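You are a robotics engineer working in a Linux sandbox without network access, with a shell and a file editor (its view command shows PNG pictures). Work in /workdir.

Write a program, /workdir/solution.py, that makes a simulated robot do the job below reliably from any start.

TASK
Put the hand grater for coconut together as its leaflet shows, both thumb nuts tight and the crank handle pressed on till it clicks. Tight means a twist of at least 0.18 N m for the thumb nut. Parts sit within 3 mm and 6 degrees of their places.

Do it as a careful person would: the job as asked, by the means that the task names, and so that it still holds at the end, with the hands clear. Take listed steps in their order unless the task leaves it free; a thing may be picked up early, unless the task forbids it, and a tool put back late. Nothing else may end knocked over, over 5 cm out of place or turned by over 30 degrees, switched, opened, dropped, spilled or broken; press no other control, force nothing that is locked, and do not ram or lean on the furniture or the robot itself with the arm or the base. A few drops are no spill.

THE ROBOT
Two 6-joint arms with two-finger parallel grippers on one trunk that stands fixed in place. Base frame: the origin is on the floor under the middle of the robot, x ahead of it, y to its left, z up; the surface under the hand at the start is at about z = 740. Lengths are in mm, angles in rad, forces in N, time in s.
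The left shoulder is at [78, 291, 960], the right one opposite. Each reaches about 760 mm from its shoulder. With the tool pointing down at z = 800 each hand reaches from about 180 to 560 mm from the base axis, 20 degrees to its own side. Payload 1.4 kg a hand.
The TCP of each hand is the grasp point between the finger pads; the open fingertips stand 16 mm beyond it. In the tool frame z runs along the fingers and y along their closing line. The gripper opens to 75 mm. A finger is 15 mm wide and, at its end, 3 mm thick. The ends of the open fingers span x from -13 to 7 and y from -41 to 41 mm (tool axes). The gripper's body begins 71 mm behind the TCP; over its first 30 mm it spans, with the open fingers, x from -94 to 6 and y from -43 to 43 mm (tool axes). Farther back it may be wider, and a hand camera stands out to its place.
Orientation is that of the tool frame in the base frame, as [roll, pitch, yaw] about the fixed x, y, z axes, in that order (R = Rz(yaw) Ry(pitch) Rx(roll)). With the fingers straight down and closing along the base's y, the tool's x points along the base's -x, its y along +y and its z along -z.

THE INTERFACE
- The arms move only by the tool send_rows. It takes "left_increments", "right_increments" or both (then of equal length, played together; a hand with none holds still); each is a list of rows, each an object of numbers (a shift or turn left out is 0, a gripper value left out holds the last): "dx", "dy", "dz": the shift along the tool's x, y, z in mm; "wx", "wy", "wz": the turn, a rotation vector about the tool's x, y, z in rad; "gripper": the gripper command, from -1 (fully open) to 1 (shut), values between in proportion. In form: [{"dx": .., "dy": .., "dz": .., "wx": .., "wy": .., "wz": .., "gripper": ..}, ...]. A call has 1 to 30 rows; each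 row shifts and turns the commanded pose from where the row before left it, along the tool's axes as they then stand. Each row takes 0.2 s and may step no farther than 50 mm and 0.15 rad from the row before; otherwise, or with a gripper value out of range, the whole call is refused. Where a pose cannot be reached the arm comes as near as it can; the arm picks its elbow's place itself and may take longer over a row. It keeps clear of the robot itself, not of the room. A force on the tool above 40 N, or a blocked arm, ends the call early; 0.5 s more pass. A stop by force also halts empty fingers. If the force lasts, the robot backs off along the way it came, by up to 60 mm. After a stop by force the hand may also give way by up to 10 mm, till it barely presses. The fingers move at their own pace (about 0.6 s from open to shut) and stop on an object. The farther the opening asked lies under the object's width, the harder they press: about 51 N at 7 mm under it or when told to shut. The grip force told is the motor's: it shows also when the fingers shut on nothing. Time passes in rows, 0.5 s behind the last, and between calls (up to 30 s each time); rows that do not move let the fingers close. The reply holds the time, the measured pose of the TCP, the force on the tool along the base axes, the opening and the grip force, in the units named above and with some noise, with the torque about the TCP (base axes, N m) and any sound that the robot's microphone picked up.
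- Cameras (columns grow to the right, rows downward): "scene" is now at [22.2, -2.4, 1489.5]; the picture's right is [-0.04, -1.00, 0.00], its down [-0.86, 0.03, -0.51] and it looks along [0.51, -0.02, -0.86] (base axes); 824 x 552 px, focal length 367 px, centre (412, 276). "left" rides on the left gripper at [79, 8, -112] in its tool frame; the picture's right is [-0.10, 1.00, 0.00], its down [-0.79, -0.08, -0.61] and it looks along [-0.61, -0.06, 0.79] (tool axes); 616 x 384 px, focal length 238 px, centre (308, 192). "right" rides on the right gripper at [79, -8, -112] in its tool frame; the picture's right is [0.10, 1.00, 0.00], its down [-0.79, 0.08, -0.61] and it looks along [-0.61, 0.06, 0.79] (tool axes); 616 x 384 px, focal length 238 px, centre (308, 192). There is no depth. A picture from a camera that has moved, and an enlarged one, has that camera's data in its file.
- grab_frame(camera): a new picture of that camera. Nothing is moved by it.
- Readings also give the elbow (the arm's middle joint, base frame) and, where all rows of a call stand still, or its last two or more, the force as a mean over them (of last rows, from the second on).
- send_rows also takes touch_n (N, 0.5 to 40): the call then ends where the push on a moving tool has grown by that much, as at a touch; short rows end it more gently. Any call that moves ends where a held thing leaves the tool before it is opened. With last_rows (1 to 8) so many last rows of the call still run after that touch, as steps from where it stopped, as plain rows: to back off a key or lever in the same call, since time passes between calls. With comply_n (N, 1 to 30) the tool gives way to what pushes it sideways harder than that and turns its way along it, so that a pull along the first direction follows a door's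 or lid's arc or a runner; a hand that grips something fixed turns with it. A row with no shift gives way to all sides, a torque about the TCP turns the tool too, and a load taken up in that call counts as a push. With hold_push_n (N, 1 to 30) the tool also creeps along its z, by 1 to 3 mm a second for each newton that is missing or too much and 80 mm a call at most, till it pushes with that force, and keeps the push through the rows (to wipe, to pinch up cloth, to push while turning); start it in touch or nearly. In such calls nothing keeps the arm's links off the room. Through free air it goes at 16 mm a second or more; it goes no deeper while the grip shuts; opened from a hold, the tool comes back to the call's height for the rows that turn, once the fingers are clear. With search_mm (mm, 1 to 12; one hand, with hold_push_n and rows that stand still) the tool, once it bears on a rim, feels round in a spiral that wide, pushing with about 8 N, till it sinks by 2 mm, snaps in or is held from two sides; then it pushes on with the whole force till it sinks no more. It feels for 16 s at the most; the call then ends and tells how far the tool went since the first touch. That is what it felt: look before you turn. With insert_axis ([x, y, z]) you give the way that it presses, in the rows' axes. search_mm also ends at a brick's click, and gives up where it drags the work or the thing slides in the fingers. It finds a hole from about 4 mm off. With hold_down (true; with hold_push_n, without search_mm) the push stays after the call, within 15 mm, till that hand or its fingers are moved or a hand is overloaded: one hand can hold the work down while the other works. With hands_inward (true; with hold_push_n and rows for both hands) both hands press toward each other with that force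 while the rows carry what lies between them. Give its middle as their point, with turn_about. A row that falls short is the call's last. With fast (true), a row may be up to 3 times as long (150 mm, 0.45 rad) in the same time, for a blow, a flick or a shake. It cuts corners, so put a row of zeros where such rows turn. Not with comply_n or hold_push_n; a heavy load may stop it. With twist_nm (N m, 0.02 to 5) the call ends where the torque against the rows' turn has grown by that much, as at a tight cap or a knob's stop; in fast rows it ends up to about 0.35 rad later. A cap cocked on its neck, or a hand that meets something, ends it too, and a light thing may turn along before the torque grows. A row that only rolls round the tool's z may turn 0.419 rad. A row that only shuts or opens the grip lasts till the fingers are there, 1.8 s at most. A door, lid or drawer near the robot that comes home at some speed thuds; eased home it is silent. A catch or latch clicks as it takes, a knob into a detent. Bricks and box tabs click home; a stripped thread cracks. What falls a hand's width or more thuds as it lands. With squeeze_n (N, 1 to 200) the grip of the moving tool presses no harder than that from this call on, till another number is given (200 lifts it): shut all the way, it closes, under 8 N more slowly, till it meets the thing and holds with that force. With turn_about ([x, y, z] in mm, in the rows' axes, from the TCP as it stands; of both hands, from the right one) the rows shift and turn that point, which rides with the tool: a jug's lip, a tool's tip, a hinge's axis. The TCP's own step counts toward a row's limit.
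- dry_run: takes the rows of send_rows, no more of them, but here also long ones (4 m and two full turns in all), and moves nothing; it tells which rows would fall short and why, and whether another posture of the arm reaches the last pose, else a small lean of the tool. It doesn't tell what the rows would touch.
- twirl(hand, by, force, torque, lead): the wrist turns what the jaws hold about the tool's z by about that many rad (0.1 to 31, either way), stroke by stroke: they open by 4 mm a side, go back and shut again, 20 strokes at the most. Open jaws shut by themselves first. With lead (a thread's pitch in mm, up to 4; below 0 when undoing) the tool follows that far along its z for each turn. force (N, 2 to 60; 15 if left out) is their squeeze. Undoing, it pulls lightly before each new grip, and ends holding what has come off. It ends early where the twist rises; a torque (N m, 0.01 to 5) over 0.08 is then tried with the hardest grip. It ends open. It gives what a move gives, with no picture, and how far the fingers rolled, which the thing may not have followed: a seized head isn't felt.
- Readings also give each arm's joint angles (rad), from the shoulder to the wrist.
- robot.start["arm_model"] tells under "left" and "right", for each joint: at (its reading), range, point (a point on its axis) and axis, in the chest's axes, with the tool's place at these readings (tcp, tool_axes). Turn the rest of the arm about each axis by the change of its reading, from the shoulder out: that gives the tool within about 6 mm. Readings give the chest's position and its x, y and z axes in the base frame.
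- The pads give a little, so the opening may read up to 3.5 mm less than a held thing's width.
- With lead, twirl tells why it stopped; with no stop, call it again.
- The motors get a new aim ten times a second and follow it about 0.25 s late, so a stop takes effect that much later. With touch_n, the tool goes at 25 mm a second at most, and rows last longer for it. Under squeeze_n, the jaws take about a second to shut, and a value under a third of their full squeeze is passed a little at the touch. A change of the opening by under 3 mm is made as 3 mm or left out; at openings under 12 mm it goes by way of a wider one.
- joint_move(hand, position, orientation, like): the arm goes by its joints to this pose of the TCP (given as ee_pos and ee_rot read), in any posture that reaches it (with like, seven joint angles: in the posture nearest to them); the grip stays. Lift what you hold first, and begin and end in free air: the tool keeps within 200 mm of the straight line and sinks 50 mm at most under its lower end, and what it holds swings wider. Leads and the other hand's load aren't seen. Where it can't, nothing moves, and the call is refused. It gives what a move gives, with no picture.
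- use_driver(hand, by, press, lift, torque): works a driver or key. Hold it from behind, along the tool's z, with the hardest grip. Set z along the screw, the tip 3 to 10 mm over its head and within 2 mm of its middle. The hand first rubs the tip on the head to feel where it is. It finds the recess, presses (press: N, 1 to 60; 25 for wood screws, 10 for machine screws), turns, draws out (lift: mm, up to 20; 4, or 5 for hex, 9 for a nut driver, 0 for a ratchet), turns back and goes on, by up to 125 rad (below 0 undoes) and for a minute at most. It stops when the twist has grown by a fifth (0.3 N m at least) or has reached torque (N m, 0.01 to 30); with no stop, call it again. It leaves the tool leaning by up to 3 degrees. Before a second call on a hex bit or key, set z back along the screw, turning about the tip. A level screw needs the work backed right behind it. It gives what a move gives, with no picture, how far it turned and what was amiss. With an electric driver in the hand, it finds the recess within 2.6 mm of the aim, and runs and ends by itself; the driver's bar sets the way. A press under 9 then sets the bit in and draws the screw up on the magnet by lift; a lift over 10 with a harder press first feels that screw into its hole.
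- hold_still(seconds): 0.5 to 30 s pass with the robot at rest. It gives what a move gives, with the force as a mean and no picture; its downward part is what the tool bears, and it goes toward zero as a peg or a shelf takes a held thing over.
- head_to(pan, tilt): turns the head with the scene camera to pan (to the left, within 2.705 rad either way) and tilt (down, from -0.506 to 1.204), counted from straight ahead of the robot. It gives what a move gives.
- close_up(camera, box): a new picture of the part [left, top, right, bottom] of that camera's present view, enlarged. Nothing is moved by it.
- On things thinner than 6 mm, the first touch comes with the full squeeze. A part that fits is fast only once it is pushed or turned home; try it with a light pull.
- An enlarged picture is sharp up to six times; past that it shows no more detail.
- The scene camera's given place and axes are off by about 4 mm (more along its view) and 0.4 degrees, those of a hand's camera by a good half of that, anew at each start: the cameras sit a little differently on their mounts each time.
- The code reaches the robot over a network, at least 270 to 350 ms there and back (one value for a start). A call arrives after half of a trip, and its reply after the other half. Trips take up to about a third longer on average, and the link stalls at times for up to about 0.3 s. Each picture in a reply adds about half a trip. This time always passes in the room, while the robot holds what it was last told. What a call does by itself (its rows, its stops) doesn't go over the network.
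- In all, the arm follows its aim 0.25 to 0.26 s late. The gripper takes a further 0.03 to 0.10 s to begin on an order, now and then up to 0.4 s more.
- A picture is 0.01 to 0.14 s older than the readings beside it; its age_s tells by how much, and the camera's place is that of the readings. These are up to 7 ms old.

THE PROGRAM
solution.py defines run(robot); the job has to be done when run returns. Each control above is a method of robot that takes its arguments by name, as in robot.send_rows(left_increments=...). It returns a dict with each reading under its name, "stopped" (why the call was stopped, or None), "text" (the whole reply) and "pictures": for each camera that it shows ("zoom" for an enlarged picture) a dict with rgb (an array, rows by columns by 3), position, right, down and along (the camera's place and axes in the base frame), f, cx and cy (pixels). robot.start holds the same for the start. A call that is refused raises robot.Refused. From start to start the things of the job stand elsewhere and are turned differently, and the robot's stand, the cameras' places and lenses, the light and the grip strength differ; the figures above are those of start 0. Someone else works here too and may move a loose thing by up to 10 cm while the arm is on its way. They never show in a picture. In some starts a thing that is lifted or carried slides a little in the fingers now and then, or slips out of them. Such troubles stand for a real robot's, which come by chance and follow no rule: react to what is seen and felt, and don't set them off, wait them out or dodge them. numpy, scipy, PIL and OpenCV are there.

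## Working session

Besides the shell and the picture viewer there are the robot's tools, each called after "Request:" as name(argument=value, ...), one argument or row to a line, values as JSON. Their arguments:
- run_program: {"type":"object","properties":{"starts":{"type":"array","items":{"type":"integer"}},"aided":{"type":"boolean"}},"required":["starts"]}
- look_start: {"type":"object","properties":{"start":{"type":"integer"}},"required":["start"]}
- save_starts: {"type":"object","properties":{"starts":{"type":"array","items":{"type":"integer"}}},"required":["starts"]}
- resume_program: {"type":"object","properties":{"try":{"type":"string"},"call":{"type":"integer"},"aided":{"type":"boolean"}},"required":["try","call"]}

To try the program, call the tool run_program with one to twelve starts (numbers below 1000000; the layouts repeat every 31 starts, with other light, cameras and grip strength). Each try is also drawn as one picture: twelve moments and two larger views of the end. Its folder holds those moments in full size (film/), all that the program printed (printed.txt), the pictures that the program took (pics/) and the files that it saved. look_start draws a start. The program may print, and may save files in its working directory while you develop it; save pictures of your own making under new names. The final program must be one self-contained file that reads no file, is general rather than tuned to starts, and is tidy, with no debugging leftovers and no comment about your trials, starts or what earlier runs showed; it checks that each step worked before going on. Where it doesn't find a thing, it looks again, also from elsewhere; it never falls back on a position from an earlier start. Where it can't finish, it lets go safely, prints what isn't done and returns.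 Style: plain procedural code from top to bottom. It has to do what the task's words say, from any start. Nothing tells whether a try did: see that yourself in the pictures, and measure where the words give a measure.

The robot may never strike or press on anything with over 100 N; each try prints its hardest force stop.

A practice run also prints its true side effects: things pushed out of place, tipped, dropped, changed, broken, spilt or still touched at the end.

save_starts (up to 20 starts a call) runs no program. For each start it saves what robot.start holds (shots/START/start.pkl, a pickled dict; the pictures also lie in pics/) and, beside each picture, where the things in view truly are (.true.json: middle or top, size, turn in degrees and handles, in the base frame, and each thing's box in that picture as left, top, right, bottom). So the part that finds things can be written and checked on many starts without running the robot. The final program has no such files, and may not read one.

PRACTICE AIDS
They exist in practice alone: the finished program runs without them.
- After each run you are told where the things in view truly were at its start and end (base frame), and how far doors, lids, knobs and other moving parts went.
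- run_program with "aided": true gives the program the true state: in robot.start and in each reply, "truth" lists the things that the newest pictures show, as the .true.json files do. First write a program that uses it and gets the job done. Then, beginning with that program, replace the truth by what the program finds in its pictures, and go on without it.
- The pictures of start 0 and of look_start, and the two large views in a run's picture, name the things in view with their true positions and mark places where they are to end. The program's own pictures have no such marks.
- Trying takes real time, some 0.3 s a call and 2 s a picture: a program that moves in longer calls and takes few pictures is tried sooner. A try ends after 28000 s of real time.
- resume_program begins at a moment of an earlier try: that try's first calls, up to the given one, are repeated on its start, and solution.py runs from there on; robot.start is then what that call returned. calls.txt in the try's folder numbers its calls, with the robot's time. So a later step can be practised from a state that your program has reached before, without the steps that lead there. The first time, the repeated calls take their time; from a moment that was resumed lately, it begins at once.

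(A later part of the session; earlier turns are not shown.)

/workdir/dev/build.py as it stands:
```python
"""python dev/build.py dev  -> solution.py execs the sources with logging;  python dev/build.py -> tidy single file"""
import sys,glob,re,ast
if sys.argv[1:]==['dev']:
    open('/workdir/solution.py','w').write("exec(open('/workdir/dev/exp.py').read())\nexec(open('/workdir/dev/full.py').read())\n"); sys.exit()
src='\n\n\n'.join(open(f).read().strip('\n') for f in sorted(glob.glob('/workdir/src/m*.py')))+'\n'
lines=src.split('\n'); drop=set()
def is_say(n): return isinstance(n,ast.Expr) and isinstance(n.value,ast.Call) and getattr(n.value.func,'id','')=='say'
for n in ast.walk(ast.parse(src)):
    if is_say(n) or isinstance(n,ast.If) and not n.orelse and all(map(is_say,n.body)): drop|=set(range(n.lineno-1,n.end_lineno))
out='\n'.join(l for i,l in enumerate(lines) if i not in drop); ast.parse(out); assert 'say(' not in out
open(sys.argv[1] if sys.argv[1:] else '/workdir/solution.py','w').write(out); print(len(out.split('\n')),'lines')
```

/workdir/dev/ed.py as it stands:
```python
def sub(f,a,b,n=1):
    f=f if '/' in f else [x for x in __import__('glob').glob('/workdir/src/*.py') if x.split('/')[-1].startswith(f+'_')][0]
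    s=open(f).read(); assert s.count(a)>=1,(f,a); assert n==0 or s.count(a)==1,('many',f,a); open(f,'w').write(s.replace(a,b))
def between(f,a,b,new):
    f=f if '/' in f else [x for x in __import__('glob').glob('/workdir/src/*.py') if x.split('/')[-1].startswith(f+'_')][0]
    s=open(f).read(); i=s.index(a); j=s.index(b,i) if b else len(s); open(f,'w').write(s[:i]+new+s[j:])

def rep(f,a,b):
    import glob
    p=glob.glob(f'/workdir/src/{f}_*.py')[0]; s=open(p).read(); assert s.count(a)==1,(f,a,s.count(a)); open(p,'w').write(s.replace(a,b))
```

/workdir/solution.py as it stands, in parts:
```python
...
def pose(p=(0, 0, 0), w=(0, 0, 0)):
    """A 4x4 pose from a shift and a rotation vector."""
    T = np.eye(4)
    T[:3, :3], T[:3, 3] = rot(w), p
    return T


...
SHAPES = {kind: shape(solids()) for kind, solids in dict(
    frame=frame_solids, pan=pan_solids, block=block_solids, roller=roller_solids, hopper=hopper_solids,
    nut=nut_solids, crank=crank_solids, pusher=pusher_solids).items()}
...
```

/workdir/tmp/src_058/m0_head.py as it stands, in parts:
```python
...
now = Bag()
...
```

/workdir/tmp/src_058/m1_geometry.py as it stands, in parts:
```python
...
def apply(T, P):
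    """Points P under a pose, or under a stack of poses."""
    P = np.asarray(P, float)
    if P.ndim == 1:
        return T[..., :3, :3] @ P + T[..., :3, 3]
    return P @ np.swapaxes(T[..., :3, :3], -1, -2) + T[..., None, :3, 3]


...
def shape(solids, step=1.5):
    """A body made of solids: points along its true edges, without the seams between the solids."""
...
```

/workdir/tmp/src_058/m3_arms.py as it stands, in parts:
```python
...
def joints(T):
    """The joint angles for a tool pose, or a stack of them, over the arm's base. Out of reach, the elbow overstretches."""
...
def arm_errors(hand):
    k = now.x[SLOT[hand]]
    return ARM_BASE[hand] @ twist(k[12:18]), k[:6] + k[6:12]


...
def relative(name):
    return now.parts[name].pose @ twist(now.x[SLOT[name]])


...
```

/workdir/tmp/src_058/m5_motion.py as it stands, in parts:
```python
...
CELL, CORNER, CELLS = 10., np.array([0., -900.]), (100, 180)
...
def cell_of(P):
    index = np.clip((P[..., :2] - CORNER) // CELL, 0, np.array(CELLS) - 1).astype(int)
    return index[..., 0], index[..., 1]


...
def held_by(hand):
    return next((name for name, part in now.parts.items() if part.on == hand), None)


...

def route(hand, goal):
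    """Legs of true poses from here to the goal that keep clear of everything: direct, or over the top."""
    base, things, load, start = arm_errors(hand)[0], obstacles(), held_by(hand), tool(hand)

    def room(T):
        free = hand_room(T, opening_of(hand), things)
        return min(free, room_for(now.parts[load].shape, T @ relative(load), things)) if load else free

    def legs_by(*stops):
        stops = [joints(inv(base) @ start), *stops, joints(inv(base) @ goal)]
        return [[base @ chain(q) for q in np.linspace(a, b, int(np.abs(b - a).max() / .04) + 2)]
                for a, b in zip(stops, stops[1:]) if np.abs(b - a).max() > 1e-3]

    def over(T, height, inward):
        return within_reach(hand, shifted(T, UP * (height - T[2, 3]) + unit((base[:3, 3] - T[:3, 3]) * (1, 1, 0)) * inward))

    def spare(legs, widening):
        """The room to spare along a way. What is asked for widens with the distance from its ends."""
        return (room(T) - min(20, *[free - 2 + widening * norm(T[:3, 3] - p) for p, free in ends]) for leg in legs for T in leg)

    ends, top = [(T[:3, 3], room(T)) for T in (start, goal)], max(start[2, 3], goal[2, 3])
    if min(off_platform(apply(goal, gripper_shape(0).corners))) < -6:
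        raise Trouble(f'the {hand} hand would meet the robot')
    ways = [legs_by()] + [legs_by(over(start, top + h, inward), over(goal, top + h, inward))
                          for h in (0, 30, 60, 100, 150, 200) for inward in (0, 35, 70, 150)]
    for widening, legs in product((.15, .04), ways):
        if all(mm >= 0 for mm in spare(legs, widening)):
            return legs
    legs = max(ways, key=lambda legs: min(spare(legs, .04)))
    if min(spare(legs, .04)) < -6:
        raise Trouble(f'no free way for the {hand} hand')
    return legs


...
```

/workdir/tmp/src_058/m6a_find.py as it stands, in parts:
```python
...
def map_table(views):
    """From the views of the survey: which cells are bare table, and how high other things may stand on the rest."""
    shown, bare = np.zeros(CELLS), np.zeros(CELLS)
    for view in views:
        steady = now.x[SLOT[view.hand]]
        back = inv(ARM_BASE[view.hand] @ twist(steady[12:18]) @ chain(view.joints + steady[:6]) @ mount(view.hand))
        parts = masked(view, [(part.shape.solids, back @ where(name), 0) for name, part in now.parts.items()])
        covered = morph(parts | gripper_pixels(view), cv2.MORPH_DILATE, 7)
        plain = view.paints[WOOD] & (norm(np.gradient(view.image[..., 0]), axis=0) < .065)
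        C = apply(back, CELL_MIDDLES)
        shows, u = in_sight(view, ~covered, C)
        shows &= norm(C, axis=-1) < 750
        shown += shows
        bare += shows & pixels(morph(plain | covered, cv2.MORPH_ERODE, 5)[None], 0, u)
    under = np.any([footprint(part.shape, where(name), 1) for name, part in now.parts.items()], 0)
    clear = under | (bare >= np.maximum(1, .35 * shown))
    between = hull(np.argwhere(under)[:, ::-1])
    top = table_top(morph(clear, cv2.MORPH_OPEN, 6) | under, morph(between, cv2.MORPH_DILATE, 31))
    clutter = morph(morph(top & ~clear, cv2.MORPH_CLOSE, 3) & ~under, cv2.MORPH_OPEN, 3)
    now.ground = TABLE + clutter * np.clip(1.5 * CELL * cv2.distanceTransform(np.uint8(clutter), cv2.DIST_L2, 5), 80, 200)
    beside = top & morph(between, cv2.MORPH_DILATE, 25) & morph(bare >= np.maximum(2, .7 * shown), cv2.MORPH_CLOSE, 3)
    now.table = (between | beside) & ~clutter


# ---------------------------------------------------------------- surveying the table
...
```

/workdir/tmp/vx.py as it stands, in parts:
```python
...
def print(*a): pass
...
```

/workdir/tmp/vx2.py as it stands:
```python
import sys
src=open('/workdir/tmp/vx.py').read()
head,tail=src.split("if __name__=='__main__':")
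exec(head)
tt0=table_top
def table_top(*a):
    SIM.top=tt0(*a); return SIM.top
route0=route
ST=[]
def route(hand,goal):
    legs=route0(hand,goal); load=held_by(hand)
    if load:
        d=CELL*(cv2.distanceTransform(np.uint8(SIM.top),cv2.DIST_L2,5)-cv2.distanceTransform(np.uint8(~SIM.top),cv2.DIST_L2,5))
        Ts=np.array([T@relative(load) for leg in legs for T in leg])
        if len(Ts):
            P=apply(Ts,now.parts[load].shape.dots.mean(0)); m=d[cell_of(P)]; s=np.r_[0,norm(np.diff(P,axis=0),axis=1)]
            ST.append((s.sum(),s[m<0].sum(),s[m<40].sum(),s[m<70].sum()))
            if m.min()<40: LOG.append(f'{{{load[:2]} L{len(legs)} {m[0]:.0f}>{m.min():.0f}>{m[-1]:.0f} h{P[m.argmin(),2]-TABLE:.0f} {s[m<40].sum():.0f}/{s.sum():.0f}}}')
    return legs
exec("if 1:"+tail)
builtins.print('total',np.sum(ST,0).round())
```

```bash
cd /workdir && python - <<'E'
import sys; sys.path.insert(0,'dev')
from ed import *
rep('m6a',"    now.table = (between | beside) & ~clutter\n",
"    now.table = (between | beside) & ~clutter\n    now.from_edge = CELL * cv2.distanceTransform(np.uint8(top), cv2.DIST_L2, 5)\n")
rep('m5','''def route(hand, goal):
''','''def carry_cost(load, legs):
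    """The length of a load's way. What lies near or past the table's edge, with the floor below, counts many times over."""
    held = apply(relative(load), now.parts[load].shape.dots.mean(0))
    P = np.reshape([apply(T, held) for leg in legs for T in leg], (-1, 3))
    return norm(np.diff(P, axis=0), axis=1) @ np.interp(now.from_edge[cell_of(P[1:])], (0, 70), (6, 1))


def route(hand, goal):
''')
rep('m5','''    ways = [legs_by()] + [legs_by(over(start, top + h, inward), over(goal, top + h, inward))
                          for h in (0, 30, 60, 100, 150, 200) for inward in (0, 35, 70, 150)]
''','''    inward = [(a, b) for a, b in product((0, 35, 70, 150), repeat=2) if a == b or load and 0 in (a, b)]
    ways = [legs_by()] + [legs_by(over(start, top + h, a), over(goal, top + h, b))
                          for h in (0, 30, 60, 100, 150, 200) for a, b in inward]
    if load:
        ways.sort(key=lambda legs: carry_cost(load, legs))
''')
E
sed -i 's/ST.append((s.sum(),s\[m<0\].sum(),s\[m<40\].sum(),s\[m<70\].sum()))/ST.append((s.sum(),s[m<=0].sum(),s[m<40].sum(),s[m<70].sum(),s@(P[:,2]-TABLE)\/100))/' tmp/vx2.py
(python tmp/vx2.py 57.191,57.186,57.188,57.190,57.195,57.196,57.197,57.199 0 1 > tmp/o1.txt 2>&1 & python tmp/vx2.py 58.207,58.208,58.209,58.211,58.212,58.214,58.224,58.232 0 1 > tmp/o2.txt 2>&1; wait); cat tmp/o1.txt tmp/o2.txt | cut -c1-400
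```

```text
ok 57.191 0 pa (ro) (nu) tow fr {bl L3 30>30>180 h55 0/604} bl (bl) {bl L3 30>-10>40 h85 134/144} {bl L3 40>30>158 h143 7/429} bl fr ro ho nu nu cr pu 43s
ok 57.186 0 pa (ro) (pu) tow fr bl {bl L3 30>10>190 h200 166/506} bl fr ro ho nu nu (cr) cr pu 37s
ok 57.188 0 pa (ro) (bl) (nu) tow fr bl (bl) bl fr ro {ho L2 150>10>10 h205 39/459} {ho L2 10>10>140 h205 20/143} ho nu nu (cr) cr pu 65s
ok 57.190 0 pa (ro) tow fr bl bl fr ro ho nu nu cr pu 26s
ok 57.195 0 pa fr bl {bl L3 30>30>290 h55 12/485} bl fr ro ho nu nu (cr) cr pu 22s
ok 57.196 0 pa fr bl (bl) bl fr ro ho nu nu (pu) cr pu [hand:fetch/pick:pan -12] [hand:put_in/approach/travel:pan -11] [load:pantravel/play/play -1] 24s
ok 57.197 0 pa fr {bl L3 40>20>290 h200 80/462} bl bl (ro) (cr) tow fr ro ho nu nu cr pu 32s
ok 57.199 0 pa fr bl bl (ro) tow fr ro {ho L2 100>30>30 h205 15/454} {ho L1 30>30>160 h205 0/133} ho nu nu cr pu 25s
total [32486.    38.   472.  2517. 53363.]
ok 58.207 0 {pa L3 80>-80>180 h187 247/612} pa fr bl (bl) bl (ro) tow fr ro ho {nu L2 20>10>60 h184 185/247} nu nu (cr) cr pu 34s
ok 58.208 0 pa (ro) tow fr bl bl fr ro ho nu nu (cr) cr pu 32s
ok 58.209 0 pa fr bl {bl L3 30>10>300 h156 159/491} bl (ro) (nu) tow fr ro {ho L2 110>10>10 h205 41/497} {ho L1 10>10>140 h205 21/133} ho nu nu cr pu 41s
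ok 58.211 0 pa fr bl bl fr ro ho nu nu (pu) (cr) cr pu 25s
ok 58.212 0 pa fr bl bl (ro) tow fr ro {ho L2 90>-10>-10 h205 42/515} {ho L1 -10>-10>130 h205 32/133} ho {nu L2 80>30>70 h184 22/276} nu nu (pu) cr pu 29s
ok 58.214 0 pa (ro) (cr) {cr L1 70>30>30 h43 9/55} tow fr bl (bl) bl fr ro ho nu nu {cr L3 30>30>200 h47 70/393} cr pu 29s
ok 58.224 0 (ho) (bl) (ro) tow way way way (ro) way way pa fr bl {bl L3 36>36>218 h55 116/339} bl tow fr ro ho nu nu (cr) {cr L3 84>14>50 h191 85/583} cr pu 64s
ok 58.232 0 pa fr (bl) bl (bl) bl (ro) (nu) tow fr ro {ho L2 120>-10>-10 h205 49/502} {ho L1 -10>-10>128 h205 25/133} ho nu nu (cr) cr pu 60s
total [34425.   198.  1104.  2957. 57000.]
```

```bash
cd /workdir && cp src/m5_motion.py tmp/m5_a.py && python - <<'E'
import sys; sys.path.insert(0,'dev')
from ed import *
rep('m5','''    inward = [(a, b) for a, b in product((0, 35, 70, 150), repeat=2) if a == b or load and 0 in (a, b)]
''','''    inward = [(mm, mm) for mm in (0, 35, 70, 150)]
    if load:
        inward += [pair for mm in (-40, 35, 70, 150) for pair in ((0, mm), (mm, 0))]
''')
E
(python tmp/vx2.py 57.186,57.197,57.191 0 1 > tmp/o1.txt 2>&1 & python tmp/vx2.py 58.207,58.209,58.214 0 1 > tmp/o2.txt 2>&1; wait); cat tmp/o1.txt tmp/o2.txt | cut -c1-400
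```

```text
ok 57.186 0 pa (ro) (pu) tow fr bl {bl L3 30>10>190 h200 166/506} bl fr ro ho nu nu (cr) cr pu 37s
ok 57.197 0 pa fr {bl L3 40>20>290 h200 80/462} bl bl (ro) (cr) tow fr ro ho nu nu cr pu 35s
ok 57.191 0 pa (ro) (nu) tow fr {bl L3 30>30>180 h55 9/325} bl (bl) {bl L3 30>-10>40 h85 134/144} {bl L3 40>30>158 h143 7/429} bl fr ro ho nu nu cr pu 43s
total [11955.    38.   396.   908. 19451.]
ok 58.207 0 {pa L3 80>-80>180 h187 247/612} pa fr bl (bl) bl (ro) tow fr ro ho {nu L2 20>20>60 h51 43/238} nu nu (cr) cr pu 36s
ok 58.209 0 pa fr bl {bl L3 30>10>300 h156 159/491} bl (ro) (nu) tow fr ro {ho L2 110>10>10 h205 41/497} {ho L1 10>10>140 h205 21/133} ho nu nu cr pu 43s
ok 58.214 0 pa (ro) (cr) {cr L1 70>30>30 h43 9/55} tow fr bl (bl) bl fr ro ho nu nu {cr L3 30>30>200 h47 0/590} cr pu 32s
total [12075.   173.   521.  1411. 19866.]
```

```bash
cd /workdir && cat > tmp/vx3.py <<'E'
import sys
src=open('/workdir/tmp/vx.py').read()
head,tail=src.split("if __name__=='__main__':")
exec(head)
route0=route
def route(hand,goal):
    legs=route0(hand,goal); load=held_by(hand)
    if load:
        Ts=np.array([T@relative(load) for leg in legs for T in leg])
        if len(Ts):
            P=apply(Ts,now.parts[load].shape.dots.mean(0)); m=now.from_edge[cell_of(P)]
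            if m.min()<min(m[0],m[-1],50)-15:
                base=arm_errors(hand)[0]
                builtins.print(load,hand,[len(l) for l in legs])
                for l in legs:
                    for T in l[::max(1,len(l)//4)]+[l[-1]]: builtins.print('  ',apply(T@relative(load),now.parts[load].shape.dots.mean(0)).round(),joints(inv(base)@T).round(2))
                    builtins.print()
                sys.stdout.flush(); import os; os._exit(0)
    return legs
exec("if 1:"+tail)
E
(python tmp/vx3.py 58.207 0 1 > tmp/o1.txt 2>&1 & python tmp/vx3.py 58.209 0 1 > tmp/o2.txt 2>&1; wait); cat tmp/o1.txt tmp/o2.txt | cut -c1-200
```

```text
pan left [23, 31, 4]
   [393. 233. 793.] [-0.2   0.28  2.29  0.48  0.34  1.26]
   [370. 241. 835.] [-0.18  0.08  2.31  0.66  0.34  1.28]
   [339. 249. 870.] [-0.17 -0.11  2.34  0.83  0.34  1.29]
   [304. 258. 899.] [-0.15 -0.3   2.37  1.    0.34  1.31]
   [264. 266. 920.] [-0.14 -0.49  2.39  1.17  0.34  1.32]
   [248. 269. 927.] [-0.13 -0.57  2.4   1.24  0.35  1.33]

   [248. 269. 927.] [-0.13 -0.57  2.4   1.24  0.35  1.33]
   [317. 240. 959.] [-0.25 -0.3   2.13  1.17  0.31  1.22]
   [385. 191. 973.] [-0.37 -0.03  1.87  1.11  0.27  1.11]
   [445. 126. 968.] [-0.48  0.24  1.6   1.05  0.23  1.  ]
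   [488.  48. 945.] [-0.6   0.52  1.33  0.99  0.2   0.89]
   [496.  25. 936.] [-0.63  0.59  1.25  0.97  0.19  0.85]

   [496.  25. 936.] [-0.63  0.59  1.25  0.97  0.19  0.85]
   [497.  24. 926.] [-0.63  0.6   1.29  0.93  0.19  0.85]
   [497.  24. 916.] [-0.63  0.6   1.32  0.89  0.19  0.85]
   [496.  25. 906.] [-0.64  0.6   1.35  0.85  0.19  0.85]
   [496.  25. 906.] [-0.64  0.6   1.35  0.85  0.19  0.85]

block 2 right [11, 43, 7]
   [293. 200. 795.] [ 1.06  1.15  0.81  0.94 -0.67 -1.19]
   [291. 193. 821.] [ 1.06  1.11  0.8   1.01 -0.67 -1.2 ]
   [287. 185. 846.] [ 1.06  1.06  0.79  1.09 -0.67 -1.2 ]
   [283. 176. 871.] [ 1.06  1.01  0.77  1.17 -0.67 -1.2 ]
   [279. 166. 896.] [ 1.05  0.97  0.76  1.24 -0.67 -1.21]
   [273. 155. 920.] [ 1.05  0.92  0.75  1.32 -0.67 -1.21]
   [273. 155. 920.] [ 1.05  0.92  0.75  1.32 -0.67 -1.21]

   [273. 155. 920.] [ 1.05  0.92  0.75  1.32 -0.67 -1.21]
   [343. 116. 917.] [ 0.95  0.87  0.83  1.18 -0.43 -0.81]
   [405.  77. 919.] [ 0.85  0.82  0.91  1.04 -0.19 -0.42]
   [462.  39. 926.] [ 0.75  0.78  0.99  0.89  0.05 -0.03]
   [521.  -3. 937.] [0.65 0.73 1.07 0.75 0.29 0.37]
   [533. -12. 940.] [0.63 0.72 1.09 0.72 0.34 0.45]

   [533. -12. 940.] [0.63 0.72 1.09 0.72 0.34 0.45]
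   [538.  -8. 936.] [0.63 0.75 1.05 0.73 0.34 0.45]
   [543.  -5. 931.] [0.63 0.78 1.02 0.73 0.34 0.44]
   [548.  -2. 926.] [0.63 0.81 0.98 0.74 0.34 0.44]
   [553.   1. 921.] [0.63 0.84 0.94 0.74 0.34 0.44]
   [558.   4. 916.] [0.63 0.88 0.91 0.75 0.34 0.44]
   [562.   7. 910.] [0.63 0.91 0.87 0.75 0.34 0.44]
   [562.   7. 910.] [0.63 0.91 0.87 0.75 0.34 0.44]
```

```bash
cd /workdir && python dev/build.py && python tmp/lint.py; awk 'length>130' solution.py | head -3; diff tmp/solution_059.py solution.py; python - <<'E'
import importlib.util, numpy as np
sp=importlib.util.spec_from_file_location('s','/workdir/solution.py'); s=importlib.util.module_from_spec(sp); sp.loader.exec_module(s)
s.now.from_edge=np.zeros(s.CELLS,np.float32); s.now.parts={'pan':s.Bag(shape=s.SHAPES['pan'])}; s.relative=lambda n:np.eye(4)
print(s.carry_cost('pan',[]), s.carry_cost('pan',[[np.eye(4),s.pose((10,0,0))]]))
E
(timeout 100 python tmp/vx.py 57.191,57.200 1 2 .4 .15 > tmp/o1.txt 2>&1 & timeout 100 python tmp/vx.py 58.213,58.216 1 2 .4 .15 > tmp/o2.txt 2>&1; wait); cat tmp/o1.txt tmp/o2.txt | cut -c1-500; cp solution.py tmp/solution_060.py
```

```text
2586 lines
unused top []
attrs never read {None}
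821a822,828
> def carry_cost(load, legs):
>     """The length of a load's way. What lies near or past the table's edge, with the floor below, counts many times over."""
>     held = apply(relative(load), now.parts[load].shape.dots.mean(0))
>     P = np.reshape([apply(T, held) for leg in legs for T in leg], (-1, 3))
>     return norm(np.diff(P, axis=0), axis=1) @ np.interp(now.from_edge[cell_of(P[1:])], (0, 70), (6, 1))
> 
> 
845,846c852,858
<     ways = [legs_by()] + [legs_by(over(start, top + h, inward), over(goal, top + h, inward))
<                           for h in (0, 30, 60, 100, 150, 200) for inward in (0, 35, 70, 150)]
---
>     inward = [(mm, mm) for mm in (0, 35, 70, 150)]
>     if load:
>         inward += [pair for mm in (-40, 35, 70, 150) for pair in ((0, mm), (mm, 0))]
>     ways = [legs_by()] + [legs_by(over(start, top + h, a), over(goal, top + h, b))
>                           for h in (0, 30, 60, 100, 150, 200) for a, b in inward]
>     if load:
>         ways.sort(key=lambda legs: carry_cost(load, legs))
1498a1511
>     now.from_edge = CELL * cv2.distanceTransform(np.uint8(top), cv2.DIST_L2, 5)
0.0 60.0
FAIL 57.191 1 pa fr bl (bl) !bl3 <the left arm stopped: slip> (bl) (bl) !bl0 <the left arm stopped: slip> ?bl <the left camera does not find the block 2> !bl3 <the left arm stopped: slip> (bl) ?bl <the left camera does not find the block 2> (bl) !bl3 <the left arm stopped: slip> (bl) !bl2 <the left arm stopped: slip> (bl) ?bl <the left camera does not find the block 2> GIVEUP  60s
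ok 58.213 1 way (ro) ?ro <the left camera does not find the roller> way (cr) (pa) pa (ro) tow fr ?bl <the left camera does not find the block 1> bl bl fr ro ho !nu0 <the left arm stopped: slip> !nu0 <the left arm stopped: slip> ?nu <the left camera does not find the nut 1> nu (nu) ?nu <the left camera does not find the nut 2> nu (cr) cr !pu0 <the left arm stopped: slip> !pu1 <the left arm stopped: slip> pu 83s
```

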